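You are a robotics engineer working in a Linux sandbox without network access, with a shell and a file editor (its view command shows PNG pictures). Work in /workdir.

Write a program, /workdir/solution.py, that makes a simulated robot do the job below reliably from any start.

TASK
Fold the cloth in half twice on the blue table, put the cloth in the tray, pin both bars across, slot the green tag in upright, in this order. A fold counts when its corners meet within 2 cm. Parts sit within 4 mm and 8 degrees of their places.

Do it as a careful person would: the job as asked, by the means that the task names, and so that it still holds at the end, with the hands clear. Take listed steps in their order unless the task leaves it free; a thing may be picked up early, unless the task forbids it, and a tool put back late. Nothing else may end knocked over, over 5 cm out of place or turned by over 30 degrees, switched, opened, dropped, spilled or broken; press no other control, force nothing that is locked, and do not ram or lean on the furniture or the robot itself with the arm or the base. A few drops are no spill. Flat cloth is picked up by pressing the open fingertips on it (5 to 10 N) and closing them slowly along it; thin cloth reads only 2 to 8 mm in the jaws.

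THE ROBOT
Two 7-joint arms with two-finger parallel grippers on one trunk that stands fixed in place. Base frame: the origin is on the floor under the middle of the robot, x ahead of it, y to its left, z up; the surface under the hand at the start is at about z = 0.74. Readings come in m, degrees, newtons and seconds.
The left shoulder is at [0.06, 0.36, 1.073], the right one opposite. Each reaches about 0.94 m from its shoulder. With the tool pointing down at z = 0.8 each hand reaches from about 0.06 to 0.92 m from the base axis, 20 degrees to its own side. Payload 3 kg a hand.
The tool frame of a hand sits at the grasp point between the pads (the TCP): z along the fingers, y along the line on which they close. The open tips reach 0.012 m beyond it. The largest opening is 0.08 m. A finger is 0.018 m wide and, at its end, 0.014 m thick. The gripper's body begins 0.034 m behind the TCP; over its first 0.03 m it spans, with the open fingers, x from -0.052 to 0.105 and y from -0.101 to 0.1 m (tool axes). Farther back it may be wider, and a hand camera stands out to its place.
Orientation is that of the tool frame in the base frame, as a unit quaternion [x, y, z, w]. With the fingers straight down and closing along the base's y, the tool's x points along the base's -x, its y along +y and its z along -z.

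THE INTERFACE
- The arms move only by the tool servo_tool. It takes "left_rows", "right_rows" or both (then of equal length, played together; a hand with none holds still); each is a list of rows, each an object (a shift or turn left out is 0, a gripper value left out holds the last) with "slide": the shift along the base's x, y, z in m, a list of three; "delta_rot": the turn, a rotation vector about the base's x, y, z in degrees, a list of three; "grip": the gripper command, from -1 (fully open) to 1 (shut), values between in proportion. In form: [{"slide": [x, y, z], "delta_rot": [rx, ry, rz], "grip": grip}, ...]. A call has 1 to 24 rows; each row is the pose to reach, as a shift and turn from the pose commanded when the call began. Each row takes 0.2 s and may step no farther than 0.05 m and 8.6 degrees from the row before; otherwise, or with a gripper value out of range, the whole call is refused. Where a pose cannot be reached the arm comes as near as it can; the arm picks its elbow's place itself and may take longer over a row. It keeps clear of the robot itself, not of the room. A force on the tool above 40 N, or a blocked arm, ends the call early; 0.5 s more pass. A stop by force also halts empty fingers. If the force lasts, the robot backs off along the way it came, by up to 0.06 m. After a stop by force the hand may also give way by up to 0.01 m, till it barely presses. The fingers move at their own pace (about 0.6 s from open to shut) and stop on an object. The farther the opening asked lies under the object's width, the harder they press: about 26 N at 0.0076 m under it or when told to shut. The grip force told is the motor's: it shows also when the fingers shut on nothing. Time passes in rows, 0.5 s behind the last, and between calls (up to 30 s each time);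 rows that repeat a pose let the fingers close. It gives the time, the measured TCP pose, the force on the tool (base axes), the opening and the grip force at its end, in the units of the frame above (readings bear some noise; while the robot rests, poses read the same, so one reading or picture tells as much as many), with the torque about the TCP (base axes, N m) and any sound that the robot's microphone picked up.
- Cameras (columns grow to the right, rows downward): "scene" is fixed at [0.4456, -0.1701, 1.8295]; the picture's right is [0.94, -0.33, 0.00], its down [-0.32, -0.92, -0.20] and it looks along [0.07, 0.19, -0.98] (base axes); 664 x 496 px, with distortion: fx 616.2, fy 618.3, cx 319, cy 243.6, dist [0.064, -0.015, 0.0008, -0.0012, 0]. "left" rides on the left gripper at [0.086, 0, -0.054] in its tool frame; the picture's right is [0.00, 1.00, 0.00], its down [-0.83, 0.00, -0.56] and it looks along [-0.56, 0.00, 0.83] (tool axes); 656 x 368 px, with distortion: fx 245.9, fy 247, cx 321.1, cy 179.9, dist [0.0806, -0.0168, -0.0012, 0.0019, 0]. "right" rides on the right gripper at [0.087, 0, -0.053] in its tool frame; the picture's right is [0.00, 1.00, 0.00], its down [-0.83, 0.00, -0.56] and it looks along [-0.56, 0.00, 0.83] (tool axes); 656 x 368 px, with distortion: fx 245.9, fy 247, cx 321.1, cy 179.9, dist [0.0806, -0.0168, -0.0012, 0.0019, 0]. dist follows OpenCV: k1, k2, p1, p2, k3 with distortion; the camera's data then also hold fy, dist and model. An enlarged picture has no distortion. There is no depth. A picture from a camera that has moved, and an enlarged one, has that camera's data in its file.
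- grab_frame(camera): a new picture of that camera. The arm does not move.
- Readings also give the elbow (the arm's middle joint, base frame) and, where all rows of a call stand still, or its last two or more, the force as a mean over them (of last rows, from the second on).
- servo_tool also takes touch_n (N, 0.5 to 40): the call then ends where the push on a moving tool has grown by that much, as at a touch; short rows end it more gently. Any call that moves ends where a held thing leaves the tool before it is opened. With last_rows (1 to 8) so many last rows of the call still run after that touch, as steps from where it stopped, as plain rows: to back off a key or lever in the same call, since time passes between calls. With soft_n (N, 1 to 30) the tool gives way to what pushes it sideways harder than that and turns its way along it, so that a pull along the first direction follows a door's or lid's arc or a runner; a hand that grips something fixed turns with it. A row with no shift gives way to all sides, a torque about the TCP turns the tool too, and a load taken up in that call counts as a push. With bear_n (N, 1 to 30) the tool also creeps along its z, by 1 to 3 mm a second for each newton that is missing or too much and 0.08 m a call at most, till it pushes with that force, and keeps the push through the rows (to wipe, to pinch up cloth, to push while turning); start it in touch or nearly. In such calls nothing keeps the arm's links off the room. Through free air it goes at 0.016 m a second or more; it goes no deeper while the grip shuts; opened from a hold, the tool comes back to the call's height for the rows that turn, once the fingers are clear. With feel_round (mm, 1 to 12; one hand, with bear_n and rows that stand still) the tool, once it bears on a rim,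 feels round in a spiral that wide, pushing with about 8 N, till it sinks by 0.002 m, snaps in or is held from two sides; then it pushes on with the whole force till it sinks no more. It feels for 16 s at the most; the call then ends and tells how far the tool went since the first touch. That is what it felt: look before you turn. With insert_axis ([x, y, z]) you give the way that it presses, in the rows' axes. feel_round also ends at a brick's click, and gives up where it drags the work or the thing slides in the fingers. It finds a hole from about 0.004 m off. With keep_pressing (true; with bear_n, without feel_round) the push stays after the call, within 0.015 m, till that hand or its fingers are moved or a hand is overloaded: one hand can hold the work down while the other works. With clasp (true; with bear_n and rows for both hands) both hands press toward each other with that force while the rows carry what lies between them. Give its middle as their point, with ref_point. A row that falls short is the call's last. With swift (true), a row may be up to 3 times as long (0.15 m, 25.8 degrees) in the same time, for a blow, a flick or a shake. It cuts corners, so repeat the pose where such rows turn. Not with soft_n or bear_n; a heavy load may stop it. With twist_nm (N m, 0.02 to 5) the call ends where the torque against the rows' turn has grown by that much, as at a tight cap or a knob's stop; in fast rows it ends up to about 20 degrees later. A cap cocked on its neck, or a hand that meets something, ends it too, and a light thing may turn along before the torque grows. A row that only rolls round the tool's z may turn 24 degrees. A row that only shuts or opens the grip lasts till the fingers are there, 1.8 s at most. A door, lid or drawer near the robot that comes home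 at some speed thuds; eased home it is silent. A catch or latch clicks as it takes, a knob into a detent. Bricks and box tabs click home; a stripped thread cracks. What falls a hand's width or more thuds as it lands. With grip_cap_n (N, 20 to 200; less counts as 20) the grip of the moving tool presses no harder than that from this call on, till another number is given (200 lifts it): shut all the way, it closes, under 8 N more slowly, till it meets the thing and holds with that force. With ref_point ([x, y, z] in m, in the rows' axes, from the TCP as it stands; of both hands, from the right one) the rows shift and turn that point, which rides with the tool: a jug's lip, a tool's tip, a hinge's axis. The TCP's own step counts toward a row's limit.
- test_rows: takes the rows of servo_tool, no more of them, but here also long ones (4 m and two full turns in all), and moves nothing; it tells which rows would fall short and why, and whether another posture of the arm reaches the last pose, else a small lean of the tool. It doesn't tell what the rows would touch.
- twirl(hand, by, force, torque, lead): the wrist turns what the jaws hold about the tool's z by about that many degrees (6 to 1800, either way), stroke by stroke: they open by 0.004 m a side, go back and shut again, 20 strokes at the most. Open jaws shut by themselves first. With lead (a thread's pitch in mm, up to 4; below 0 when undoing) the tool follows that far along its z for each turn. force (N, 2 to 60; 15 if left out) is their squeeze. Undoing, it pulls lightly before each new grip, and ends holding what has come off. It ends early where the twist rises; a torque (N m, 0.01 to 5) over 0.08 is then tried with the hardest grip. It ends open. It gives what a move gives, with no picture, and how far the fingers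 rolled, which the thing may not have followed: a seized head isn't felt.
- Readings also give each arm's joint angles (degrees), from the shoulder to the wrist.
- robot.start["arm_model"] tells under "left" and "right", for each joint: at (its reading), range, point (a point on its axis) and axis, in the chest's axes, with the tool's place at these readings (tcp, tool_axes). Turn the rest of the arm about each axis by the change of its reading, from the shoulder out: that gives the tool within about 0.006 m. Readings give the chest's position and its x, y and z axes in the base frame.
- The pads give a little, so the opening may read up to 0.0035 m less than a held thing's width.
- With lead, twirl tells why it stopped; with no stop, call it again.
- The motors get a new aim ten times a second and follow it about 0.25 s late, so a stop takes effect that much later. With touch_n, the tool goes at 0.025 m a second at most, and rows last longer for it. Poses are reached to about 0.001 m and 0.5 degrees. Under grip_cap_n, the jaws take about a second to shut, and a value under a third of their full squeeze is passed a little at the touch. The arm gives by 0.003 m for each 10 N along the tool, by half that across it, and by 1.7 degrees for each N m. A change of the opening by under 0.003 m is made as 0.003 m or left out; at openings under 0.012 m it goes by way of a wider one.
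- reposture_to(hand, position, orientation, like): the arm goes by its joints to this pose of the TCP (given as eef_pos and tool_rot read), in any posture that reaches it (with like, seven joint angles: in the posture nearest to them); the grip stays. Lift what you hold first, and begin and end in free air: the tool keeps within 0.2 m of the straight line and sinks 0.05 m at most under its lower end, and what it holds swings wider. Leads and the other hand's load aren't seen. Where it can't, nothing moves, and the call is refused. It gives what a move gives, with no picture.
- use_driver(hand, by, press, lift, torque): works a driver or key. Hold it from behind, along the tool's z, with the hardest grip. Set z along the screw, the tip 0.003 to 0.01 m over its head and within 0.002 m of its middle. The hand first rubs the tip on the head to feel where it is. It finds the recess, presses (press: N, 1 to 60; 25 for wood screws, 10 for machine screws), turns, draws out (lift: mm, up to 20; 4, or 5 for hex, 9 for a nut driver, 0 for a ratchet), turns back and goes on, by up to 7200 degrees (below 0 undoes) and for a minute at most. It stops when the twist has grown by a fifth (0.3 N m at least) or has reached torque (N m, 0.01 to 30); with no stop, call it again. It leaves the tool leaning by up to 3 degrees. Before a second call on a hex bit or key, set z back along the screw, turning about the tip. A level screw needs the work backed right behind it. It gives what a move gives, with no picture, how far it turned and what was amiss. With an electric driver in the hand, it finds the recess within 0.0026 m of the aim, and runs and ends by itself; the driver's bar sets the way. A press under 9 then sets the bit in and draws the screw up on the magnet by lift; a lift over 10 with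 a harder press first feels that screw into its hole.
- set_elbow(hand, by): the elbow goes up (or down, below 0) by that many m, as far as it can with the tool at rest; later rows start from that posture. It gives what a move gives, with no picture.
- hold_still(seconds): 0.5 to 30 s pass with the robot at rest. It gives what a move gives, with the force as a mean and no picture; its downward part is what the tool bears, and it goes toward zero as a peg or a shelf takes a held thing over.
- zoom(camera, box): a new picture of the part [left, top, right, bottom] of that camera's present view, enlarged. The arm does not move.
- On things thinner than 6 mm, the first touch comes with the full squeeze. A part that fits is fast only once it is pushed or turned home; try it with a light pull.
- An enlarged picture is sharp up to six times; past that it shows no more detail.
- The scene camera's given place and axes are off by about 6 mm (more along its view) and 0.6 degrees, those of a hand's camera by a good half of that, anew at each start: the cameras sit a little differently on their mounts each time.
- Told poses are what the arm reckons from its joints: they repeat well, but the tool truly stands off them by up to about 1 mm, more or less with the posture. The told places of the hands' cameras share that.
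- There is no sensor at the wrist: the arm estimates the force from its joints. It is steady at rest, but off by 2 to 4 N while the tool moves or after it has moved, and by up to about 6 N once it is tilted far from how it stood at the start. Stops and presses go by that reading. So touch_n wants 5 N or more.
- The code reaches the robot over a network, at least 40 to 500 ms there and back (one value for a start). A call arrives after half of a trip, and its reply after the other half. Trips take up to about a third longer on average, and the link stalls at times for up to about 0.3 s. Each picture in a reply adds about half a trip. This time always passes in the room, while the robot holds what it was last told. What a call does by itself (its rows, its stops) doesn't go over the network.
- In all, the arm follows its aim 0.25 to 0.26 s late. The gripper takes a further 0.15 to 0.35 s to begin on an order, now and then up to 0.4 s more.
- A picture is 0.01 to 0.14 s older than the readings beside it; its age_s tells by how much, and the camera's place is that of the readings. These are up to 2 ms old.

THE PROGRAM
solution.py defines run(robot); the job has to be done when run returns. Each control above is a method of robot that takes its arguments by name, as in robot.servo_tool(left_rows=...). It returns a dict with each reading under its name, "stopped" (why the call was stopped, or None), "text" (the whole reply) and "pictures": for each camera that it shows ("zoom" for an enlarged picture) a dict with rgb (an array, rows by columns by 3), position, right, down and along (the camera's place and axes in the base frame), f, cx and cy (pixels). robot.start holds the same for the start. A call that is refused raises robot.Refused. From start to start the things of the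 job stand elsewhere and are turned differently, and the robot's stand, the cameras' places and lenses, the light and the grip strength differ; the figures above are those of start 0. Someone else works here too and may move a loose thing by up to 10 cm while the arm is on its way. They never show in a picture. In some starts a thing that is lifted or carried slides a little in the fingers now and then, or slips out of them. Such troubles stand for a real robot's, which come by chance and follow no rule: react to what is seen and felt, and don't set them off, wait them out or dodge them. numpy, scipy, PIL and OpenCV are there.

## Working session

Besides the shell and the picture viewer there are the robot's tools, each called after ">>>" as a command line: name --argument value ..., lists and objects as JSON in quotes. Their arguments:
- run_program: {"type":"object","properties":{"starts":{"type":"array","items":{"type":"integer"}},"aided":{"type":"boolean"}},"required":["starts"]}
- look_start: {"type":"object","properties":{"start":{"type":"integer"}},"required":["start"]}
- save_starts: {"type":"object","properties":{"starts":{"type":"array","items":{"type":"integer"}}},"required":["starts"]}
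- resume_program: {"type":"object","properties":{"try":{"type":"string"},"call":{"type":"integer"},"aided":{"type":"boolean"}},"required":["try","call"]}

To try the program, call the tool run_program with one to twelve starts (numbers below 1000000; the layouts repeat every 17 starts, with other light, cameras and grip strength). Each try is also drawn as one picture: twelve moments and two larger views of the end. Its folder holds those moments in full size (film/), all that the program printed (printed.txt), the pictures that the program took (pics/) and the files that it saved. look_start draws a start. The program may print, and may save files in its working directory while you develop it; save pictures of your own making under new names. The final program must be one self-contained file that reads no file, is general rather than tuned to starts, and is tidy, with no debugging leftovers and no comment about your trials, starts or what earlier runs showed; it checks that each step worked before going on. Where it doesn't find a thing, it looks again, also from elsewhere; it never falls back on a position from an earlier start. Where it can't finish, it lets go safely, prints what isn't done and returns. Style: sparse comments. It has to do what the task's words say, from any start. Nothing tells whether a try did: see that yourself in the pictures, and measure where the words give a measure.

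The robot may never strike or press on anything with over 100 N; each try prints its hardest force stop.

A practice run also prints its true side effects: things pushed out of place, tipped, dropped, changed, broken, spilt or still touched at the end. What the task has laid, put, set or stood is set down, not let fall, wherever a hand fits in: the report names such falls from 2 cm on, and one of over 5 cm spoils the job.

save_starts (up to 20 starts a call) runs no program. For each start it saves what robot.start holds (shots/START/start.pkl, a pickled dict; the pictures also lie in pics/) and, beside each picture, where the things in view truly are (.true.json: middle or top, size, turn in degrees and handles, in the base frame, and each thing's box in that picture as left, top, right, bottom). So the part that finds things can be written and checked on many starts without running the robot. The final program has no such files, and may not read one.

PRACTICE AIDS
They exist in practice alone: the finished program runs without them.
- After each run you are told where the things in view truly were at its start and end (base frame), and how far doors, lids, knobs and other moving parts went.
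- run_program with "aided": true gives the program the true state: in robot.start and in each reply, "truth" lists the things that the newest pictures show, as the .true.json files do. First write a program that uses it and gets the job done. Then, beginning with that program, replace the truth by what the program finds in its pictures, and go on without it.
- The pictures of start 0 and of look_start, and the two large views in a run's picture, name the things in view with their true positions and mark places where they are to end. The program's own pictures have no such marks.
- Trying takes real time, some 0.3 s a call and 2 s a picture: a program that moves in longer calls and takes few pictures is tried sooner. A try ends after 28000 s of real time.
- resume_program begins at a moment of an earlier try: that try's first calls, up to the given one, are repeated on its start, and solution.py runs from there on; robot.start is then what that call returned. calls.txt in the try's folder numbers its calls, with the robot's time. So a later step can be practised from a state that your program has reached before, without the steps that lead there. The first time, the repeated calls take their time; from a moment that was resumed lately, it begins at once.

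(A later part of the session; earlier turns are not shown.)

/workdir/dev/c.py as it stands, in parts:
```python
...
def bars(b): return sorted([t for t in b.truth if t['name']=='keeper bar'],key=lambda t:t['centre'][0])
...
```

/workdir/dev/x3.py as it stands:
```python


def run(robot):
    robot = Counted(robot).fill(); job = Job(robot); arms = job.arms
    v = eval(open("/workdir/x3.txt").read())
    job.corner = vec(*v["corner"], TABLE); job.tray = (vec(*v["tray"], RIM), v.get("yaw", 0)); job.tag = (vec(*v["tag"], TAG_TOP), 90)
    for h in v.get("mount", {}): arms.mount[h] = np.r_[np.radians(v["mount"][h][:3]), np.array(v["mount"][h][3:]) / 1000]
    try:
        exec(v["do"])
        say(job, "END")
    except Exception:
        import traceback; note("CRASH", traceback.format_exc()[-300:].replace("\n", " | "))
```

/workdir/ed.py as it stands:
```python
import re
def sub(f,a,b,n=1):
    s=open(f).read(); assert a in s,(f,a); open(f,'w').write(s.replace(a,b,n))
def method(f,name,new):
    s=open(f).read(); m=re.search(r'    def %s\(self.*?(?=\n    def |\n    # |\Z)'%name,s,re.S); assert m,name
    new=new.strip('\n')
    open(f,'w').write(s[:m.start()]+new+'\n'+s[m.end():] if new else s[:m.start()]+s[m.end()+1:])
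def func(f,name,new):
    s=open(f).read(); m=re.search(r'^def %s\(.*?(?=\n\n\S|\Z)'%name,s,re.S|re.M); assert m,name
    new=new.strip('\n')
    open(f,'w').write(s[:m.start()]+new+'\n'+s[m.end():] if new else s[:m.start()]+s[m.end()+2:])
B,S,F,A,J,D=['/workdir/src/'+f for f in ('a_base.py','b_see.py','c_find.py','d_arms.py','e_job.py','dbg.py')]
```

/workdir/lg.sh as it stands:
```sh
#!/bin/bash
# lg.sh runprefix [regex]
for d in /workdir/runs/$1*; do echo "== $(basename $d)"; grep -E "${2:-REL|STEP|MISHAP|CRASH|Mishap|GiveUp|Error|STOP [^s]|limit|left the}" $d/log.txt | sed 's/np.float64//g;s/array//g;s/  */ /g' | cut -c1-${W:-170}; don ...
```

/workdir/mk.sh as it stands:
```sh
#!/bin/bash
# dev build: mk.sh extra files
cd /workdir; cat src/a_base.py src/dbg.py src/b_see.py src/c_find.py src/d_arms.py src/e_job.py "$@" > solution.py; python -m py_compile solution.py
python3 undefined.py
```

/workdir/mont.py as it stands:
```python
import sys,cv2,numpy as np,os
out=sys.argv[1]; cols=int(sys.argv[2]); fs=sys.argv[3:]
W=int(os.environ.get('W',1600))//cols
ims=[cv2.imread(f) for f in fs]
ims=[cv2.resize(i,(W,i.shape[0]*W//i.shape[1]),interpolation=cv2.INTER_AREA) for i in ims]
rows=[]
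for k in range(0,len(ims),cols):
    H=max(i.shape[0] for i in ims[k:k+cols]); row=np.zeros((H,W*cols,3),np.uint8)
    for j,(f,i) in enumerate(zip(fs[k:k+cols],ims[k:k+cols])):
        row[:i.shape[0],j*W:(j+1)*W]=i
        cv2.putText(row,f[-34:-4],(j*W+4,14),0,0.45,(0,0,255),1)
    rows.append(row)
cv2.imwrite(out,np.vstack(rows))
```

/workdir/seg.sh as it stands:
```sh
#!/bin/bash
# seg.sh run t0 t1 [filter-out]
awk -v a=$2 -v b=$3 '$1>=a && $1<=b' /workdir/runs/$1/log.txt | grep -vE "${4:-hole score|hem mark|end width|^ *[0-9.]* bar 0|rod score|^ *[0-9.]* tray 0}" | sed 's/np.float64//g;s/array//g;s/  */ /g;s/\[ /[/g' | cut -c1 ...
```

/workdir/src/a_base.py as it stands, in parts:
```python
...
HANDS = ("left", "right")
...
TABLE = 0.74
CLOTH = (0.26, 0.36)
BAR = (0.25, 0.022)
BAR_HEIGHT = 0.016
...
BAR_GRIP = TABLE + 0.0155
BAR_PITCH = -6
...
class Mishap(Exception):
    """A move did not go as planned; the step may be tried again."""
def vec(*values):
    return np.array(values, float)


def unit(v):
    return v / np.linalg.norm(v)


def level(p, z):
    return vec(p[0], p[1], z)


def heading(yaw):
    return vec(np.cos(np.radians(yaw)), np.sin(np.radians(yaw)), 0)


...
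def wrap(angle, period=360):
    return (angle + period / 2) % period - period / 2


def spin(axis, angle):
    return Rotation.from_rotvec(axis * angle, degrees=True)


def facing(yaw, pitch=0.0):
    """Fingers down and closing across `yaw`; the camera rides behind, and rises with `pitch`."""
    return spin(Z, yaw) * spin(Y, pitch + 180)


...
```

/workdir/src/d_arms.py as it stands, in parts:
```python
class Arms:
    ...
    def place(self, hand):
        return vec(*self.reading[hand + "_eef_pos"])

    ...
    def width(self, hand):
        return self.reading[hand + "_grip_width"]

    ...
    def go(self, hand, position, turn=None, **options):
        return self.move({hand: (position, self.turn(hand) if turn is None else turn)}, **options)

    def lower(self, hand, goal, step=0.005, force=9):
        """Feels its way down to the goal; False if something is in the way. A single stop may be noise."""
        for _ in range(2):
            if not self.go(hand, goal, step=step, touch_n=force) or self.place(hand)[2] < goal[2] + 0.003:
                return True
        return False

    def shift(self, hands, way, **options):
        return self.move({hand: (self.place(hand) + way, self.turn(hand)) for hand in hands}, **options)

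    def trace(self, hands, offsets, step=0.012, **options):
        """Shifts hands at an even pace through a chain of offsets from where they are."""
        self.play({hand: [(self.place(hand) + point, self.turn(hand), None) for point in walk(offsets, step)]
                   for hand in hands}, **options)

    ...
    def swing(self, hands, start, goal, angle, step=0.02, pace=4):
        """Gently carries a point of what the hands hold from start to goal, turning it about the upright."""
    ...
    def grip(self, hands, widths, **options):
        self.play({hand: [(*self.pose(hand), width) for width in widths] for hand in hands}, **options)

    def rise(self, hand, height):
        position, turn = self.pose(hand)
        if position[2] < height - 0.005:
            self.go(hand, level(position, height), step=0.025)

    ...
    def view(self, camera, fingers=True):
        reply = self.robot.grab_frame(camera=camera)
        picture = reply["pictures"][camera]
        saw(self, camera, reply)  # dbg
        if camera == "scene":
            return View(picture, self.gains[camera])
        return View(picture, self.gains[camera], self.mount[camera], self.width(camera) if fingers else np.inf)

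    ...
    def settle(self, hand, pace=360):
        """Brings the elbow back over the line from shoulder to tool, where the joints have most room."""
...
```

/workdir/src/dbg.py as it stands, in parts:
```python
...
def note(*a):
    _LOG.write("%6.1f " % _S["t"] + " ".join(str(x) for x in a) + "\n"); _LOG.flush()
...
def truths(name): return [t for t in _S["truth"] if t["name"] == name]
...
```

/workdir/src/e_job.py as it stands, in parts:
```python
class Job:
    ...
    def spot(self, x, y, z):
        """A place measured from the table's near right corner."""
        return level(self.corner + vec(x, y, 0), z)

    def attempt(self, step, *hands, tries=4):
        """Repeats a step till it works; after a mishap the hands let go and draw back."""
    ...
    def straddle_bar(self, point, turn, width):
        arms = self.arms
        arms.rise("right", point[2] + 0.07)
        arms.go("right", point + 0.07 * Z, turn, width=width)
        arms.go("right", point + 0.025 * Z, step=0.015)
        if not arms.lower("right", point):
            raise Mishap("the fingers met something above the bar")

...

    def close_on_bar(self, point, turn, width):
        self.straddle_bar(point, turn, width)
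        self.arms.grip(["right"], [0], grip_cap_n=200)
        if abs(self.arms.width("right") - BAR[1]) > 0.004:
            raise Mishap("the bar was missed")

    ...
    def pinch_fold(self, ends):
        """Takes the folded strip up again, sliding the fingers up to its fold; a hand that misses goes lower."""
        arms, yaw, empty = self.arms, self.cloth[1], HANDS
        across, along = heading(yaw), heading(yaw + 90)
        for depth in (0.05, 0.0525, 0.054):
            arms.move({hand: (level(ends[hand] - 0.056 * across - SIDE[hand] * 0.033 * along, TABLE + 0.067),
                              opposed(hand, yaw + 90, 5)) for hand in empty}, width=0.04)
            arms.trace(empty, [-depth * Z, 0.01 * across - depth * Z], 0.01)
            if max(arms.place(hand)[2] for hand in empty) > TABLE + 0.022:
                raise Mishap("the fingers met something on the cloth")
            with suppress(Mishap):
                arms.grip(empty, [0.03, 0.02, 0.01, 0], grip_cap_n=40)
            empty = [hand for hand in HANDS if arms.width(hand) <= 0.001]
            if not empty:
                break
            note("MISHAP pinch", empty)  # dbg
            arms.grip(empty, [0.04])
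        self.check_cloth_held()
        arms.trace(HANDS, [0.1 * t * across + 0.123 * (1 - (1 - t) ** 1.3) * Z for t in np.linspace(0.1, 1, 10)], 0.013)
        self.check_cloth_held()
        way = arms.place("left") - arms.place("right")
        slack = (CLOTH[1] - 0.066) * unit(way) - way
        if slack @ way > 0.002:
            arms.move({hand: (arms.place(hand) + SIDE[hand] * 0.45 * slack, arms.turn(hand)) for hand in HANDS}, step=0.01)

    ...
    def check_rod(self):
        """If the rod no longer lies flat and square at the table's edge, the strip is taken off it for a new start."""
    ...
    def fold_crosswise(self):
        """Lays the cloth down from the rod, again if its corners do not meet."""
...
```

```bash
cd /workdir && d=runs/118_start120; W=170 ./seg.sh 118_start120 175 400 "pic |score|end width" | cut -c1-150 | head -90; W=1300 python3 mont.py view/b.png 3 $(ls $d/0*_r.png | tail -9)
```

```text
 175.2 mv r [385.8 -130.4 976.8] w79.9 F[0 -1 0] J[34 -15 1 150 0 51 -4] 
 175.2 MISHAP rod (([0.4 , -0.12, 0.76]), -1)
 179.3 mv l [446.5 8.2 860. ] w79.9 F[3 1 0] J[16 19 26 130 -20 38 -32] | r [446.9 -292.5 860. ] w79.9 F[1 0 0] J[25 0 -15 157 -12 25 -69] 
 179.3 ERR ends [None, None]
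 180.9 mv l [446.4 8.8 919.5] w79.9 F[1 0 0] J[14 11 29 130 -13 45 -38] 
 184.3 mv l [420.2 503.8 1049.9] w79.9 F[2 1 0] J[-23 -27 1 149 0 58 -22] 
 185.1 mv r [446.8 -292.4 879.6] w79.9 F[0 -1 -1] J[25 -4 -15 157 -12 28 -69] 
 188.3 mv r [402.2 -141.2 1077.8] w79.9 F[2 -1 0] J[27 -21 3 138 5 70 28] 
 192.2 mv l [446.7 7.7 860. ] w79.9 F[0 0 -1] J[14 20 28 130 -20 39 -32] | r [446.9 -293.1 860.4] w79.9 F[0 -1 -1] J[25 0 -15 156 -11 25 -70] 
 192.2 ERR ends [([-63.7, 4.8]), ([-65.5, -1.7])]
 193.9 mv l [395. -47.4 807.2] w40.0 F[0 -1 -1] J[24 28 25 127 -28 34 -18] | r [395.6 -241.6 807.3] w40.0 F[1 -1 -1] J[30 7 -11 162 -16 13 -56] 
 195.7 mv l [405.9 -47.2 757. ] w40.0 F[1 0 0] J[27 35 21 124 -32 30 -16] | r [406. -242.2 757.1] w40.0 F[-1 0 -1] J[28 19 -10 158 -16 5 -56] 
 202.8 mv l [406.4 -47.3 758.8] w7.6 F[0 1 3] J[27 35 21 124 -32 30 -16] | r [406.1 -242.3 757.2] w2.4 F[0 0 0] J[28 19 -10 158 -16 5 -56] 
 206.0 mv l [505.3 -46. 880.4] w2.2 F[1 1 0] J[18 28 26 112 -22 48 -32] | r [505.5 -241.4 880.2] w2.2 F[0 -1 0] J[22 6 -6 144 -8 32 -67] 
 207.6 mv l [505. -4.4 880.6] w2.2 F[0 -6 0] J[14 24 26 119 -21 44 -35] | r [506.6 -283.3 881.2] w2.4 F[1 7 -2] J[18 4 -8 146 -8 30 -72] 
 212.0 mv l [711.5 9.5 878.8] w2.2 F[1 -5 0] J[15 50 20 73 -22 62 -50] | r [711.3 -269.2 878.7] w2.2 F[-2 4 0] J[16 33 -8 102 0 46 -80] 
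 216.8 mv l [564.5 8.7 764.7] w2.4 F[2 -6 8] J[16 43 20 107 -29 38 -35] | r [561.6 -270. 760. ] w2.4 F[1 4 0] J[20 30 -9 132 -2 19 -76] 
 219.7 mv l [564.4 6.5 766.8] w40.3 F[1 -1 -2] J[16 43 20 107 -29 38 -35] | r [561.5 -268.4 761. ] w40.5 F[0 -1 -1] J[20 30 -9 132 -2 19 -76] 
 221.1 mv l [563.1 11.9 859. ] w40.3 F[1 0 0] J[12 31 24 110 -24 46 -39] | r [561.2 -271.8 858.6] w40.5 F[0 0 -1] J[22 15 -11 135 -5 31 -74] 
 221.1 REL draped L [20. 14. -2.] R [-19. 30. -17.] from rod [254. -6. -10.] top 0.761
 222.3 mv l [562.3 11.7 919.9] w40.3 F[1 -1 1] J[11 25 27 110 -20 52 -42] 
 226.5 mv l [421. 503.3 1050.3] w79.9 F[1 -1 1] J[-24 -27 2 149 1 58 -22] 
 227.3 mv r [560.8 -272. 880.2] w40.5 F[-1 0 -1] J[22 12 -11 135 -5 34 -74] 
 230.5 mv r [388.1 -116.6 957.7] w79.9 F[2 0 0] J[34 -12 2 150 5 46 32] 
 230.5 bar 0.47
 230.5 bar 0.05
 230.5 MISHAP no holes
 233.0 mv r [373. -145.8 957.8] w79.9 F[0 0 0] J[40 -17 -5 154 -4 48 -8] 
 233.0 bar 0.54
 233.0 bar 0.1
 233.0 ERR bar [0. 1.] 1.0
 233.0 grip 0 []
 235.6 mv r [375.5 -137.5 826. ] w40.0 F[0 0 -1] J[38 6 -3 162 -9 7 25] 
 237.0 mv r [374.1 -138.9 779.7] w40.0 F[0 0 1] J[41 16 -8 160 -12 -2 29] 
 238.6 mv r [375.2 -137.9 755.8] w40.0 F[-1 0 0] J[42 22 -8 158 -12 -6 29] 
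 242.2 mv r [387.8 -175. 773.9] w40.0 F[0 0 -2] J[34 17 -7 161 -15 -4 24] 
 243.8 mv r [387.9 -175.8 880.6] w40.0 F[0 -1 -1] J[28 -8 1 164 -4 17 15] 
 245.4 mv r [367.7 -161.1 957.6] w79.9 F[1 0 -1] J[29 -19 3 157 5 47 28] 
 245.4 bar 0.5
 245.4 bar 0.05
 245.4 MISHAP no holes
 248.0 mv r [373. -175.3 957.4] w79.9 F[0 0 0] J[33 -19 -2 157 -2 48 -12] 
 248.0 bar 0.54
 248.0 bar 0.11
 248.0 ERR bar [-0.3 0.2] 0.0
 248.0 grip 0 []
 250.3 mv r [382.2 -165.5 825.5] w40.0 F[0 0 0] J[29 5 0 163 -12 7 23] 
 251.7 mv r [383.3 -164.8 780.9] w40.0 F[-1 0 0] J[35 15 -6 161 -17 -2 27] 
 253.5 mv r [382.2 -164.3 755.3] w40.0 F[-1 1 1] J[37 22 -8 159 -16 -6 28] 
 257.1 mv r [394.4 -202.4 773.1] w40.0 F[-1 1 0] J[28 17 -7 161 -20 -4 23] 
 258.8 mv r [394.3 -202.3 880.3] w40.0 F[-1 0 -1] J[16 -9 10 166 2 17 7] 
 260.4 mv r [375.4 -188.7 958. ] w79.9 F[0 0 -1] J[17 -21 11 158 8 48 21] 
 260.4 bar 0.51
 260.4 bar 0.08
 260.4 MISHAP no holes
 263.0 mv r [380.7 -202. 957.7] w79.9 F[0 0 0] J[22 -21 5 158 1 47 -19] 
 263.0 bar 0.53
 263.0 bar 0.11
 263.0 ERR bar [1.5 0.4] 0.0
 263.0 grip 0 []
 265.2 mv r [393.5 -191.8 825.4] w40.0 F[-1 1 -1] J[18 4 7 164 -10 6 17] 
 266.4 mv r [393.7 -191.6 780.4] w40.0 F[-1 0 -1] J[26 15 -4 161 -19 -2 24] 
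 268.0 mv r [393.7 -192. 755.4] w40.0 F[-1 -1 -1] J[30 21 -7 159 -19 -7 24] 
 271.6 mv r [405.2 -229.1 773. ] w40.0 F[-1 0 -1] J[20 17 -4 161 -22 -4 20] 
 273.2 mv r [405.4 -229.6 880.4] w40.0 F[0 0 -2] J[-1 -10 25 166 11 18 -5] 
 274.9 mv r [385.8 -214.9 958.1] w79.9 F[2 0 -2] J[0 -23 25 158 15 48 12] 
 274.9 bar 0.51
 274.9 bar 0.05
 274.9 MISHAP no holes
 277.4 mv r [391.2 -228.8 957.6] w79.9 F[-1 0 -2] J[5 -22 18 158 6 48 -28] 
 277.4 bar 0.53
 277.4 bar 0.11
 277.4 ERR bar [1.2 0.7] 0.0
 277.4 grip 0 []
 279.9 mv r [402.3 -218.4 825.4] w40.0 F[0 -1 0] J[1 4 18 164 -16 6 16] 
 281.1 mv r [400.7 -219.1 780.4] w40.0 F[-1 -2 -1] J[19 16 -5 161 -36 -3 32] 
 282.7 mv r [400.8 -217.6 755.3] w40.0 F[0 0 1] J[27 22 -12 159 -35 -8 33] 
 286.3 mv r [388.6 -179.6 773.4] w40.0 F[0 -1 -1] J[30 17 -8 160 -32 -3 37] 
 287.9 mv r [388.3 -180. 879.9] w40.0 F[-1 -1 -1] J[12 -8 19 165 4 17 8] 
 289.5 mv r [378.5 -194.1 958. ] w79.9 F[0 -1 -1] J[9 -22 18 158 12 48 17] 
 289.5 bar 0.51
 289.5 bar 0.04
 289.5 MISHAP no holes
 292.1 mv r [380.2 -202.1 958. ] w79.9 F[0 1 0] J[15 -21 13 158 4 48 -21] 
 292.1 bar 0.53
 292.1 bar 0.12
 292.1 ERR bar [-1.5 0.4] 0.0
 292.1 grip 0 []
 294.4 mv r [391. -191.6 825.7] w40.0 F[-1 0 0] J[10 4 13 164 -18 6 23] 
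 295.9 mv r [390.3 -191.7 779.9] w40.0 F[-1 0 0] J[26 16 -6 160 -36 -2 38] 
```

View /workdir/view/b.png

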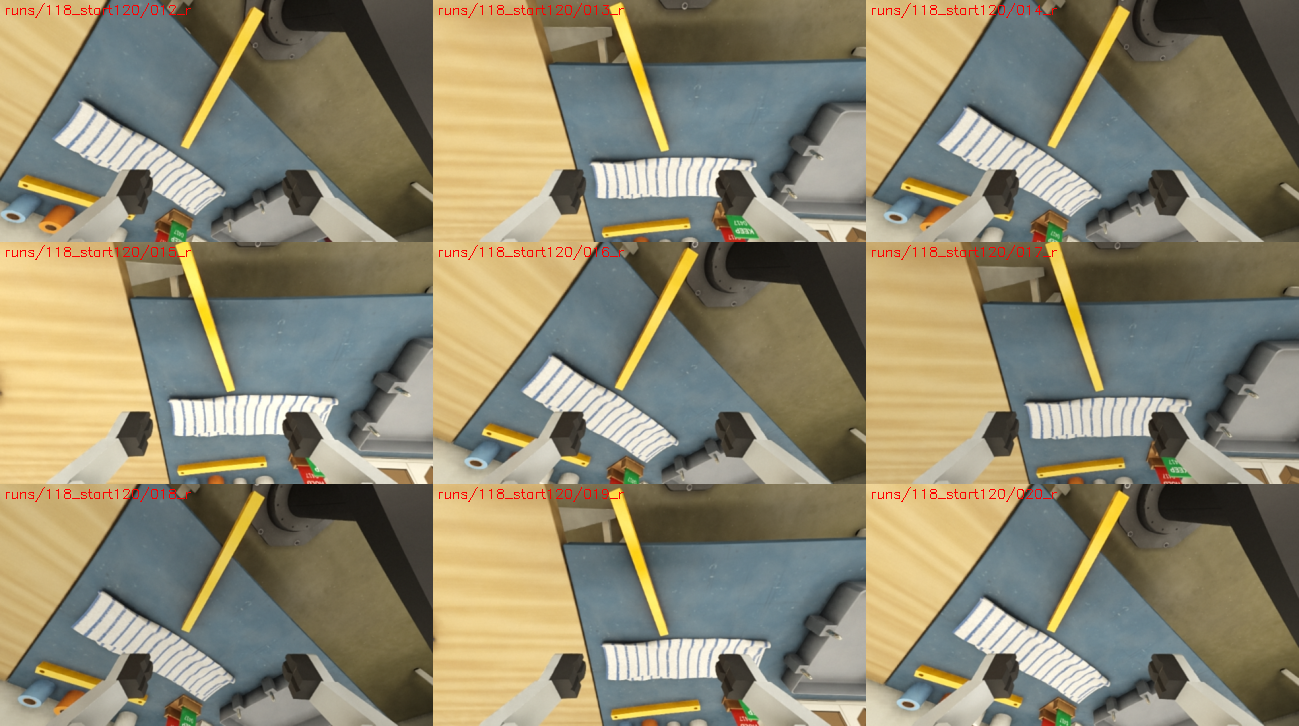

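```bash
cd /workdir && grep -n "" runs/118_start120/calls.txt | sed -n '100,125p' | cut -c1-50 | tr '\n' ';'; cat > x3.txt <<'E'
dict(corner=(0.352,-0.35), tray=(0.548,0.213), tag=(0.65,0.0), mount=dict(left=[.02,-.06,0,1.63,1.01,4.11], right=[-.11,-.07,.18,-3.24,.66,2.16]),
do="""
def bar():
    arms.view("right")
    return min(truths("keeper bar"), key=lambda t: t["centre"][0])
sign = 1
for h0, slope in ((0.012, 0.35), (0.015, 0.3), (0.018, 0.15), (0.010, 1.0)):
    t = bar(); m = vec(*t["centre"]); course = wrap(t["yaw"], 180); across = sign * heading(course + 90); sign = -sign
    p = level(m + 0.009 * across, TABLE + 0.012 + h0 - 0.003 * slope)
    job.straddle_bar(p, facing(course, BAR_PITCH), 0.04)
    out = []
    for i in range(1, 8):
        arms.go("right", p + 0.004 * i * (across + slope * Z), step=0.002)
        t = bar(); out.append((round(t["tilt"]), round((vec(*t["centre"]) - m) @ across * 1000), round((t["centre"][2] - TABLE) * 1000)))
    note("REL", h0, slope, out)
    arms.rise("right", 0.85)
    if abs(bar()["tilt"] - 90) > 30: break
""")
E
./mk.sh dev/x3.py
```

```text
100:100 179.4 s grab_frame;101:101 179.6 s grab_frame;102:102 180.9 s servo_tool;103:103 184.3 s servo_tool;104:104 185.1 s servo_tool;105:105 188.3 s servo_tool;106:106 188.4 s grab_frame;107:107 192.2 s servo_tool;108:108 192.3 s grab_frame;109:109 192.5 s grab_frame;110:110 193.9 s servo_tool;111:111 195.7 s servo_tool;112:112 202.8 s servo_tool;113:113 206.0 s servo_tool;114:114 207.6 s servo_tool;115:115 212.0 s servo_tool;116:116 216.8 s servo_tool;117:117 219.7 s servo_tool;118:118 221.1 s servo_tool;119:119 222.3 s servo_tool;120:120 226.5 s servo_tool;121:121 227.3 s servo_tool;122:122 230.5 s servo_tool;123:123 230.6 s grab_frame;124:124 233.0 s servo_tool;125:125 233.1 s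 grab_frame;undefined: {}
unknown attrs: set()
```

>>> resume_program --try "118_start120" --call 124 --aided true

```text
start 120: the program ran to its end; ended at 234 s after 3 calls; force stops 0; side effects: none; picture: runs/119_start120/film.png
truly, at the start (base frame, m): cloth middle [0.53, -0.129, 0.741], its own corners [[0.395, 0.058, 0.741], [0.396, -0.302, 0.742], [0.656, -0.311, 0.741], [0.655, 0.049, 0.741]], 100% lying open; blue table top [0.649, 0.315, 0.74], turned -90.0 degrees; tray top [0.545, 0.215, 0.744], turned -90.0 degrees; keeper bar middle [0.702, -0.175, 0.748], turned -90.0 degrees; keeper bar middle [0.801, -0.191, 0.748], turned -79.0 degrees; green tag middle [0.705, 0.03, 0.78], turned -90.0 degrees; tray middle [0.539, 0.215, 0.767], turned -90.0 degrees; swatch pad middle [0.6, 0.415, 0.752], turned -180.0 degrees; binding roll middle [0.46, 0.415, 0.756], turned 90.0 degrees; leaflet middle [0.843, 0.325, 0.873], turned -90.0 degrees; red tag middle [0.765, 0.03, 0.78], turned -90.0 degrees; brown mailer right inner wall middle [0.52, 0.514, 0.741], turned to 0.0 degrees (shut 90.0, open 0.0); brown mailer right wall top middle [0.52, 0.545, 0.741], turned to 0.0 degrees (shut 90.0, open 0.0)
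truly, at the end (base frame, m): cloth middle [0.611, -0.132, 0.743], its own corners [[0.676, 0.057, 0.741], [0.637, -0.282, 0.741], [0.656, -0.312, 0.758], [0.656, 0.043, 0.743]], 53% lying open; blue table top [0.649, 0.315, 0.74], turned -90.0 degrees; tray top [0.545, 0.215, 0.744], turned -90.0 degrees; keeper bar middle [0.375, -0.139, 0.751], turned -163.0 degrees; keeper bar middle [0.801, -0.191, 0.748], turned -79.0 degrees; green tag middle [0.705, 0.03, 0.78], turned -90.0 degrees; binding roll middle [0.46, 0.415, 0.756], turned 90.0 degrees; brown mailer right front ear middle [0.428, 0.582, 0.741], turned to -0.0 degrees (shut 90.0, open 0.0); brown mailer right inner wall middle [0.52, 0.514, 0.741], turned to 0.0 degrees (shut 90.0, open 0.0); brown mailer right wall top middle [0.52, 0.545, 0.741], turned to 0.0 degrees (shut 90.0, open 0.0); brown mailer right outer wall middle [0.52, 0.578, 0.741], turned to 0.0 degrees (shut 90.0, open 0.0); swatch pad middle [0.6, 0.415, 0.752], turned -180.0 degrees; brown mailer right back ear middle [0.612, 0.582, 0.741], turned to 0.0 degrees (shut 90.0, open 0.0); brown mailer front wall middle [0.427, 0.71, 0.741], turned to 0.0 degrees (shut 90.0, open 0.0); brown mailer middle [0.52, 0.71, 0.741], turned -90.0 degrees; brown mailer back wall middle [0.613, 0.71, 0.741], turned to -0.0 degrees (shut 90.0, open 0.0)
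truly, parts that move: brown mailer right inner wall turns from 90 (shut) to 0 (open) degrees: 0 at the start, 0 to 0 on the way, 0 at the end; brown mailer right wall top turns from 90 (shut) to 0 (open) degrees: 0 at the start, 0 to 0 on the way, 0 at the end; brown mailer right front ear turns from 90 (shut) to 0 (open) degrees: -0 at the start, -0 to -0 on the way, -0 at the end; brown mailer right outer wall turns from 90 (shut) to 0 (open) degrees: 0 at the start, 0 to 0 on the way, 0 at the end; brown mailer right back ear turns from 90 (shut) to 0 (open) degrees: 0 at the start, 0 to 0 on the way, 0 at the end; brown mailer front wall turns from 90 (shut) to 0 (open) degrees: 0 at the start, 0 to 0 on the way, 0 at the end; brown mailer back wall turns from 90 (shut) to 0 (open) degrees: -0 at the start, -0 to -0 on the way, -0 at the end
```

```bash
cd /workdir && W=260 ./lg.sh 119 "REL|CRASH"
```

```text
== 119_start120
 0.0 CRASH Traceback (most recent call last): | File "solution.py", line 1585, in run | exec(v["do"]) | ~~~~^^^^^^^^^ | File "<string>", line 7, in <module> | File "<string>", line 3, in bar | NameError: name 'arms' is not defined. Did you mean: 'Arms'? | 
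```

```bash
cd /workdir && sed -i 's/exec(v\["do"\])/exec(v["do"], dict(globals(), job=job, arms=arms))/' dev/x3.py && ./mk.sh dev/x3.py
```

```text
undefined: {}
unknown attrs: set()
```

>>> resume_program --try "118_start120" --call 124 --aided true

```text
start 120: the program ran to its end; ended at 295 s after 83 calls; force stops 0; side effects: none; picture: runs/120_start120/film.png
truly, at the start (base frame, m): cloth middle [0.53, -0.129, 0.741], its own corners [[0.395, 0.058, 0.741], [0.396, -0.302, 0.742], [0.656, -0.311, 0.741], [0.655, 0.049, 0.741]], 100% lying open; blue table top [0.649, 0.315, 0.74], turned -90.0 degrees; tray top [0.545, 0.215, 0.744], turned -90.0 degrees; keeper bar middle [0.702, -0.175, 0.748], turned -90.0 degrees; keeper bar middle [0.801, -0.191, 0.748], turned -79.0 degrees; green tag middle [0.705, 0.03, 0.78], turned -90.0 degrees; tray middle [0.539, 0.215, 0.767], turned -90.0 degrees; swatch pad middle [0.6, 0.415, 0.752], turned -180.0 degrees; binding roll middle [0.46, 0.415, 0.756], turned 90.0 degrees; leaflet middle [0.843, 0.325, 0.873], turned -90.0 degrees; red tag middle [0.765, 0.03, 0.78], turned -90.0 degrees; brown mailer right inner wall middle [0.52, 0.514, 0.741], turned to 0.0 degrees (shut 90.0, open 0.0); brown mailer right wall top middle [0.52, 0.545, 0.741], turned to 0.0 degrees (shut 90.0, open 0.0)
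truly, at the end (base frame, m): cloth middle [0.611, -0.132, 0.743], its own corners [[0.676, 0.057, 0.741], [0.637, -0.282, 0.741], [0.656, -0.312, 0.758], [0.656, 0.043, 0.743]], 53% lying open; blue table top [0.649, 0.315, 0.74], turned -90.0 degrees; tray top [0.545, 0.215, 0.744], turned -90.0 degrees; keeper bar middle [0.373, -0.131, 0.751], turned -162.0 degrees; keeper bar middle [0.801, -0.191, 0.748], turned -79.0 degrees; green tag middle [0.705, 0.03, 0.78], turned -90.0 degrees; binding roll middle [0.46, 0.415, 0.756], turned 90.0 degrees; brown mailer right front ear middle [0.428, 0.582, 0.741], turned to -0.0 degrees (shut 90.0, open 0.0); brown mailer right inner wall middle [0.52, 0.514, 0.741], turned to 0.0 degrees (shut 90.0, open 0.0); brown mailer right wall top middle [0.52, 0.545, 0.741], turned to 0.0 degrees (shut 90.0, open 0.0); brown mailer right outer wall middle [0.52, 0.578, 0.741], turned to 0.0 degrees (shut 90.0, open 0.0); swatch pad middle [0.6, 0.415, 0.752], turned -180.0 degrees; brown mailer right back ear middle [0.612, 0.582, 0.741], turned to 0.0 degrees (shut 90.0, open 0.0); brown mailer front wall middle [0.427, 0.71, 0.741], turned to 0.0 degrees (shut 90.0, open 0.0); brown mailer middle [0.52, 0.71, 0.741], turned -90.0 degrees; tray middle [0.539, 0.215, 0.767], turned -90.0 degrees
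truly, parts that move: brown mailer right inner wall turns from 90 (shut) to 0 (open) degrees: 0 at the start, 0 to 0 on the way, 0 at the end; brown mailer right wall top turns from 90 (shut) to 0 (open) degrees: 0 at the start, 0 to 0 on the way, 0 at the end; brown mailer right front ear turns from 90 (shut) to 0 (open) degrees: -0 at the start, -0 to -0 on the way, -0 at the end; brown mailer right outer wall turns from 90 (shut) to 0 (open) degrees: 0 at the start, 0 to 0 on the way, 0 at the end; brown mailer right back ear turns from 90 (shut) to 0 (open) degrees: 0 at the start, 0 to 0 on the way, 0 at the end; brown mailer front wall turns from 90 (shut) to 0 (open) degrees: 0 at the start, 0 to 0 on the way, 0 at the end; brown mailer back wall turns from 90 (shut) to 0 (open) degrees: -0 at the start, -0 to -0 on the way, -0 at the end
```

```bash
cd /workdir && W=260 ./lg.sh 120 "REL|CRASH"
```

```text
== 120_start120
 247.6 REL 0.012 0.35 [(90, 0, 11), (90, 4, 11), (90, 9, 11), (90, 13, 11), (90, 17, 11), (90, 21, 11), (90, 24, 11)]
 262.6 REL 0.015 0.3 [(90, 1, 11), (90, 6, 11), (90, 9, 11), (90, 14, 11), (90, 17, 11), (90, 22, 11), (90, 26, 11)]
 277.2 REL 0.018 0.15 [(90, 1, 11), (90, 4, 11), (90, 9, 11), (90, 13, 11), (90, 16, 11), (90, 21, 11), (90, 24, 11)]
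 293.1 REL 0.01 1.0 [(90, 2, 11), (90, 5, 11), (90, 10, 11), (90, 14, 11), (90, 14, 11), (90, 14, 11), (90, 14, 11)]
 294.4 REL END x -100 -107 203 237 | u 325 348 205 214 | L 107 109 109 92 | GAP 370 top 0.761 p36
```

```bash
cd /workdir && cat > x3.txt <<'E'
dict(corner=(0.352,-0.35), tray=(0.548,0.213), tag=(0.65,0.0), mount=dict(left=[.02,-.06,0,1.63,1.01,4.11], right=[-.11,-.07,.18,-3.24,.66,2.16]),
do="""
def bar():
    arms.view("right")
    return min(truths("keeper bar"), key=lambda t: t["centre"][0])
sign = 1
for d, roll in ((0.007, 0), (0.005, 0), (0.003, 0), (0.004, 8), (0.002, 8)):
    t = bar(); m = vec(*t["centre"]); course = wrap(t["yaw"], 180); across = sign * heading(course + 90); sign = -sign
    turn = spin(np.cross(Z, across), roll) * facing(course, 0)
    edge = level(m + (0.008 - d) * across, TABLE + 0.022)
    p = edge - spin(np.cross(Z, across), roll).apply(0.02 * across - 0.012 * Z)
    arms.go("right", p + 0.05 * Z, turn, width=0.04)
    arms.go("right", p + 0.01 * Z, step=0.02)
    arms.go("right", p - 0.005 * Z, step=0.003, touch_n=5)
    out = [((arms.place("right") - p) * 1000).round(1).tolist()]
    for i in range(0, 6):
        arms.shift(["right"], 0.004 * across * (i > 0), step=0.002, bear_n=4)
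        t = bar(); out.append((round(t["tilt"]), round((vec(*t["centre"]) - m) @ across * 1000), round((t["centre"][2] - TABLE) * 1000)))
    note("REL", d, roll, out)
    arms.rise("right", 0.85)
    if abs(bar()["tilt"] - 90) > 30: break
""")
E
echo
```

```text
(no output)
```

>>> resume_program --try "118_start120" --call 124 --aided true

```text
start 120: the program ran to its end; ended at 260 s after 39 calls; force stops 0; side effects: none; picture: runs/121_start120/film.png
truly, at the start (base frame, m): cloth middle [0.53, -0.129, 0.741], its own corners [[0.395, 0.058, 0.741], [0.396, -0.302, 0.742], [0.656, -0.311, 0.741], [0.655, 0.049, 0.741]], 100% lying open; blue table top [0.649, 0.315, 0.74], turned -90.0 degrees; tray top [0.545, 0.215, 0.744], turned -90.0 degrees; keeper bar middle [0.702, -0.175, 0.748], turned -90.0 degrees; keeper bar middle [0.801, -0.191, 0.748], turned -79.0 degrees; green tag middle [0.705, 0.03, 0.78], turned -90.0 degrees; tray middle [0.539, 0.215, 0.767], turned -90.0 degrees; swatch pad middle [0.6, 0.415, 0.752], turned -180.0 degrees; binding roll middle [0.46, 0.415, 0.756], turned 90.0 degrees; leaflet middle [0.843, 0.325, 0.873], turned -90.0 degrees; red tag middle [0.765, 0.03, 0.78], turned -90.0 degrees; brown mailer right inner wall middle [0.52, 0.514, 0.741], turned to 0.0 degrees (shut 90.0, open 0.0); brown mailer right wall top middle [0.52, 0.545, 0.741], turned to 0.0 degrees (shut 90.0, open 0.0)
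truly, at the end (base frame, m): cloth middle [0.611, -0.132, 0.743], its own corners [[0.676, 0.057, 0.741], [0.637, -0.282, 0.741], [0.656, -0.312, 0.758], [0.656, 0.043, 0.743]], 53% lying open; blue table top [0.649, 0.315, 0.74], turned -90.0 degrees; tray top [0.545, 0.215, 0.744], turned -90.0 degrees; keeper bar middle [0.37, -0.127, 0.748], turned -164.0 degrees; keeper bar middle [0.801, -0.191, 0.748], turned -79.0 degrees; green tag middle [0.705, 0.03, 0.78], turned -90.0 degrees; binding roll middle [0.46, 0.415, 0.756], turned 90.0 degrees; brown mailer right front ear middle [0.428, 0.582, 0.741], turned to -0.0 degrees (shut 90.0, open 0.0); brown mailer right inner wall middle [0.52, 0.514, 0.741], turned to 0.0 degrees (shut 90.0, open 0.0); brown mailer right wall top middle [0.52, 0.545, 0.741], turned to 0.0 degrees (shut 90.0, open 0.0); brown mailer right outer wall middle [0.52, 0.578, 0.741], turned to 0.0 degrees (shut 90.0, open 0.0); swatch pad middle [0.6, 0.415, 0.752], turned -180.0 degrees; brown mailer right back ear middle [0.612, 0.582, 0.741], turned to 0.0 degrees (shut 90.0, open 0.0); brown mailer front wall middle [0.427, 0.71, 0.741], turned to 0.0 degrees (shut 90.0, open 0.0); brown mailer middle [0.52, 0.71, 0.741], turned -90.0 degrees; tray middle [0.539, 0.215, 0.767], turned -90.0 degrees
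truly, parts that move: brown mailer right inner wall turns from 90 (shut) to 0 (open) degrees: 0 at the start, 0 to 0 on the way, 0 at the end; brown mailer right wall top turns from 90 (shut) to 0 (open) degrees: 0 at the start, 0 to 0 on the way, 0 at the end; brown mailer right front ear turns from 90 (shut) to 0 (open) degrees: -0 at the start, -0 to -0 on the way, -0 at the end; brown mailer right outer wall turns from 90 (shut) to 0 (open) degrees: 0 at the start, 0 to 0 on the way, 0 at the end; brown mailer right back ear turns from 90 (shut) to 0 (open) degrees: 0 at the start, 0 to 0 on the way, 0 at the end; brown mailer front wall turns from 90 (shut) to 0 (open) degrees: 0 at the start, 0 to 0 on the way, 0 at the end; brown mailer back wall turns from 90 (shut) to 0 (open) degrees: -0 at the start, -0 to -0 on the way, -0 at the end
```

```bash
cd /workdir && W=260 ./lg.sh 121 "REL|CRASH"
```

```text
== 121_start120
 244.9 REL 0.007 0 [[0.4, 0.3, 0.4], (90, 0, 11), (89, 3, 11), (90, 8, 11), (90, 12, 11), (88, 15, 11), (88, 19, 11)]
 258.4 REL 0.005 0 [[-0.0, 0.2, 0.6], (90, -1, 11), (98, 2, 12), (110, 4, 13), (121, 6, 14), (180, 6, 8), (180, 6, 8)]
 260.0 REL END x -77 -84 229 263 | u 322 345 210 220 | L 107 109 109 92 | GAP 370 top 0.761 p16
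```

```bash
cd /workdir && PYTHONPATH=. python3 - <<'E'
from ed import *
method(J,'straddle_bar','')
method(J,'tip_bar','')
method(J,'close_on_bar','''
    def close_on_bar(self, point, turn, width, thickness=BAR[1]):
        arms = self.arms
        arms.rise("right", point[2] + 0.07)
        arms.go("right", point + 0.07 * Z, turn, width=width)
        arms.go("right", point + 0.025 * Z, step=0.015)
        if not arms.lower("right", point):
            raise Mishap("the fingers met something above the bar")
        arms.grip(["right"], [0], grip_cap_n=200)
        if abs(arms.width("right") - thickness) > 0.004:
            raise Mishap("the bar was missed")

    def tip_bar(self, middle, course):
        """Rights a bar that lies on its side: the jaws centre it, then a fingertip draws its top edge over."""
        arms, across = self.arms, heading(course + 90)
        across *= np.copysign(1, (self.spot(0.2, 0.2, TABLE) - middle) @ across)
        self.bars.insert(0, (middle, course))
        self.close_on_bar(level(middle, BAR_GRIP), facing(course), 0.04, BAR_HEIGHT)
        arms.grip(["right"], [0.04, 0.04])
        arms.trace(["right"], [0.026 * Z, 0.026 * Z - 0.0155 * across], 0.005)
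        arms.shift(["right"], -0.012 * Z, step=0.003, touch_n=5)
        arms.trace(["right"], [0.02 * across], 0.0015, bear_n=4)
''')
sub(J,'''        across, along = heading(yaw), heading(yaw + 90)
        for depth in''','''        across, along = heading(yaw), heading(yaw + 90)
        inset = 0.033 if np.linalg.norm(ends["left"] - ends["right"]) > 0.3 else 0.018
        for depth in''')
sub(J,'SIDE[hand] * 0.033 * along, TABLE + 0.067','SIDE[hand] * inset * along, TABLE + 0.067')
sub(J,'(CLOTH[1] - 0.066) * unit(way)','(CLOTH[1] - 2 * inset) * unit(way)')
E
cat > x3.txt <<'E'
dict(corner=(0.352,-0.35), tray=(0.548,0.213), tag=(0.65,0.0), mount=dict(left=[.02,-.06,0,1.63,1.01,4.11], right=[-.11,-.07,.18,-3.24,.66,2.16]),
do="""
job.rod = vec(0.402,-0.117,0.756), -1
job.cloth = vec(0.447,-0.142,0.742), 0
job.bars = [(vec(0.79,-0.16,0.756), 102)]
job.check_rod()
job.attempt(job.lift_strip, *HANDS)
arms.swing(["right"], np.zeros(3), 0.12 * X, 0)
arms.settle("right", 12)
job.fold_crosswise()
""")
E
./mk.sh dev/x3.py
```

```text
undefined: {}
unknown attrs: set()
```

>>> resume_program --try "105_start120" --call 88 --aided true

```text
start 120: the program ran to its end; ended at 442 s after 161 calls; force stops 0; side effects: ks bar is still touched; picture: runs/122_start120/film.png
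truly, at the start (base frame, m): cloth middle [0.53, -0.129, 0.741], its own corners [[0.395, 0.058, 0.741], [0.396, -0.302, 0.742], [0.656, -0.311, 0.741], [0.655, 0.049, 0.741]], 100% lying open; blue table top [0.649, 0.315, 0.74], turned -90.0 degrees; tray top [0.545, 0.215, 0.744], turned -90.0 degrees; keeper bar middle [0.702, -0.175, 0.748], turned -90.0 degrees; keeper bar middle [0.801, -0.191, 0.748], turned -79.0 degrees; green tag middle [0.705, 0.03, 0.78], turned -90.0 degrees; tray middle [0.539, 0.215, 0.767], turned -90.0 degrees; swatch pad middle [0.6, 0.415, 0.752], turned -180.0 degrees; binding roll middle [0.46, 0.415, 0.756], turned 90.0 degrees; leaflet middle [0.843, 0.325, 0.873], turned -90.0 degrees; red tag middle [0.765, 0.03, 0.78], turned -90.0 degrees; brown mailer right inner wall middle [0.52, 0.514, 0.741], turned to 0.0 degrees (shut 90.0, open 0.0); brown mailer right wall top middle [0.52, 0.545, 0.741], turned to 0.0 degrees (shut 90.0, open 0.0)
truly, at the end (base frame, m): cloth middle [0.555, -0.109, 0.749], its own corners [[0.479, -0.036, 0.743], [0.483, -0.045, 0.742], [0.496, -0.041, 0.741], [0.483, -0.062, 0.746]], 20% lying open; blue table top [0.649, 0.315, 0.74], turned -90.0 degrees; tray top [0.545, 0.215, 0.744], turned -90.0 degrees; keeper bar middle [0.587, -0.145, 0.758], turned -90.0 degrees; keeper bar middle [0.801, -0.191, 0.748], turned -79.0 degrees; green tag middle [0.708, 0.03, 0.78], turned -90.0 degrees; tray middle [0.539, 0.215, 0.767], turned -90.0 degrees; red tag middle [0.765, 0.03, 0.78], turned -90.0 degrees; label roll middle [0.89, -0.205, 0.76], turned 90.0 degrees; label roll middle [0.898, -0.28, 0.76], turned 90.0 degrees; label roll middle [0.898, -0.13, 0.76], turned 90.0 degrees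; label roll middle [0.89, -0.055, 0.76], turned 90.0 degrees
truly, parts that move: brown mailer right inner wall turns from 90 (shut) to 0 (open) degrees: 0 at the start, 0 to 0 on the way, 0 at the end; brown mailer right wall top turns from 90 (shut) to 0 (open) degrees: 0 at the start, 0 to 0 on the way, 0 at the end; brown mailer right front ear turns from 90 (shut) to 0 (open) degrees: -0 at the start, -0 to -0 on the way, -0 at the end; brown mailer right outer wall turns from 90 (shut) to 0 (open) degrees: 0 at the start, 0 to 0 on the way, 0 at the end; brown mailer right back ear turns from 90 (shut) to 0 (open) degrees: 0 at the start, 0 to 0 on the way, 0 at the end; brown mailer front wall turns from 90 (shut) to 0 (open) degrees: 0 at the start, 0 to 0 on the way, 0 at the end; brown mailer back wall turns from 90 (shut) to 0 (open) degrees: -0 at the start, -0 to -0 on the way, -0 at the end
```

```bash
cd /workdir && W=150 ./lg.sh 122 "REL|CRASH|MISHAP|ERR|STOP|grip"
```

```text
== 122_start120
 175.2 MISHAP rod (([ 0.4 , -0.12, 0.76]), -1)
 179.2 ERR ends [None, None]
 191.9 ERR ends [([-63.7, 4.8]), ([-65.3, -1.2])]
 220.9 REL draped L [21. 4. -2.] R [ 1. -1. -2.] from rod [269. -10. -14.] top 0.756
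 229.5 MISHAP no holes
 232.1 ERR bar [0. 1.] 1.0
 232.1 grip 0 []
 243.9 mv r [ 369.8 -122.8 774.3] w39.8 F[ 0 -1 -1] J[ 38 17 -1 156 2 8 18] STOP stopped in row 5 (right hand): the force on the tool changed by as mu
 250.4 ERR bar [-1. 0.2] -0.1
 250.4 grip 0.085 []
 263.7 mv r [ 512. -149.7 860.3] w21.6 F[ 1 -1 -2] J[ 8 13 16 141 -15 22 36] STOP settle
 274.5 mv r [ 377.9 -116.8 860.1] w39.6 F[ 0 0 -2] J[ 19 0 18 159 -12 17 47] STOP settle
 276.5 ERR bar [-1.5 0.6] -0.3
 280.7 ERR ends [([-57., -6.]), ([-64.3, 3.3])]
 280.7 REL strip miss [160.2 10.3] yaw -0.6
 301.8 REL draped L [32. 4. -2.] R [-4. -6. -1.] from rod [113. -22. -14.] top 0.765
 310.2 ERR bar [-1.7 0.6] -0.3
 314.3 ERR ends [([-54.3, -1.2]), ([-64.9, 2. ])]
 314.3 REL strip miss [8.4 3.1] yaw -1.0
 323.5 mv r [ 429.4 -116.1 879.5] w0.0 F[-1 0 0] J[ 17 2 16 152 -11 22 42] STOP settle
 329.9 REL dragged L [32. 3. -2.] R [-4. -7. -1.] from rod [112. -22. -14.] top 0.763
 353.0 REL turned x -29 -20 12 22 | u 180 211 191 200 | L 132 133 192 182 | GAP 73 top 1.004 p19
 359.0 REL sag -2.0
 360.6 REL A x -28 -20 12 22 | u 180 211 191 200 | L 133 134 193 182 | GAP 73 top 1.003 p21
 363.8 REL leg 187.1
 370.3 REL C x -27 -29 9 20 | u 183 209 195 202 | L 132 134 191 182 | GAP 71 top 1.008 p23
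 370.3 REL back 206.6
 375.4 REL drag x -24 -27 -46 -31 | u 184 210 191 201 | L 132 134 167 167 | GAP 43 top 0.92 p23
 377.1 REL hover x -24 -24 -18 -3 | u 186 212 193 203 | L 132 134 167 167 | GAP 44 top 0.921 p24
 377.1 REL hem [[1.0, 202.0], [-14.0, 193.0]] side -12
 380.9 REL trailed x -58 -46 -63 -47 | u 182 213 200 208 | L 121 123 122 124 | GAP 33 top 0.877 p24
 383.8 REL short 0
 384.9 REL laid x -107 -101 -130 -117 | u 186 219 202 209 | L 48 51 50 53 | GAP 34 top 0.807 p24
 390.5 REL free x -124 -117 -146 -133 | u 186 219 202 209 | L 23 26 25 28 | GAP 34 top 0.775 p25
 390.5 REL corners [[0.0, 0.0], [-15.0, -9.0], [-13.0, -12.0], [4.0, -29.0]]
 390.5 REL estimate 29.0
 397.5 REL pushed x -121 -114 -143 -130 | u 166 199 182 189 | L 24 27 26 29 | GAP 34 top 0.777 p25
 405.8 mv r [ 442.1 -220.5 995.1] w21.6 F[ 0 -1 -2] J[ 19 -19 -1 152 8 46 -77] STOP settle
 405.8 REL turned x -26 -21 7 21 | u 166 192 181 177 | L 115 121 208 207 | GAP 104 top 1.001 p25
 411.9 REL sag 0.0
 413.4 REL A x -26 -21 10 22 | u 165 191 181 177 | L 115 122 209 208 | GAP 105 top 1.0 p27
 416.6 REL leg 207.8
 422.5 REL C x -28 -23 8 17 | u 166 192 183 177 | L 115 122 207 208 | GAP 104 top 1.005 p29
 422.5 REL back 189.4
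 427.1 REL drag x -26 -20 -35 -19 | u 166 192 181 183 | L 115 121 188 188 | GAP 75 top 0.939 p29
 428.7 REL hover x -28 -23 -7 10 | u 167 193 182 185 | L 115 121 188 188 | GAP 84 top 0.939 p30
 428.7 REL hem [[-4.0, 182.0], [-4.0, 182.0]] side -10
 433.2 REL trailed x -56 -55 -47 -34 | u 172 198 191 194 | L 103 103 102 103 | GAP 31 top 0.854 p30
 435.0 REL short 0
 436.2 REL laid x -90 -90 -87 -73 | u 174 201 191 194 | L 48 51 52 53 | GAP 27 top 0.804 p30
 441.6 REL free x -104 -108 -104 -91 | u 168 194 185 189 | L 23 26 27 28 | GAP 26 top 0.776 p31
 441.6 REL corners [[0.0, 0.0], [0.0, 0.0], [-3.0, 3.0], [-4.0, 2.0]]
 441.6 REL estimate 4.7
 441.6 REL END x -104 -108 -104 -91 | u 168 194 185 189 | L 23 26 27 28 | GAP 26 top 0.776 p31
```

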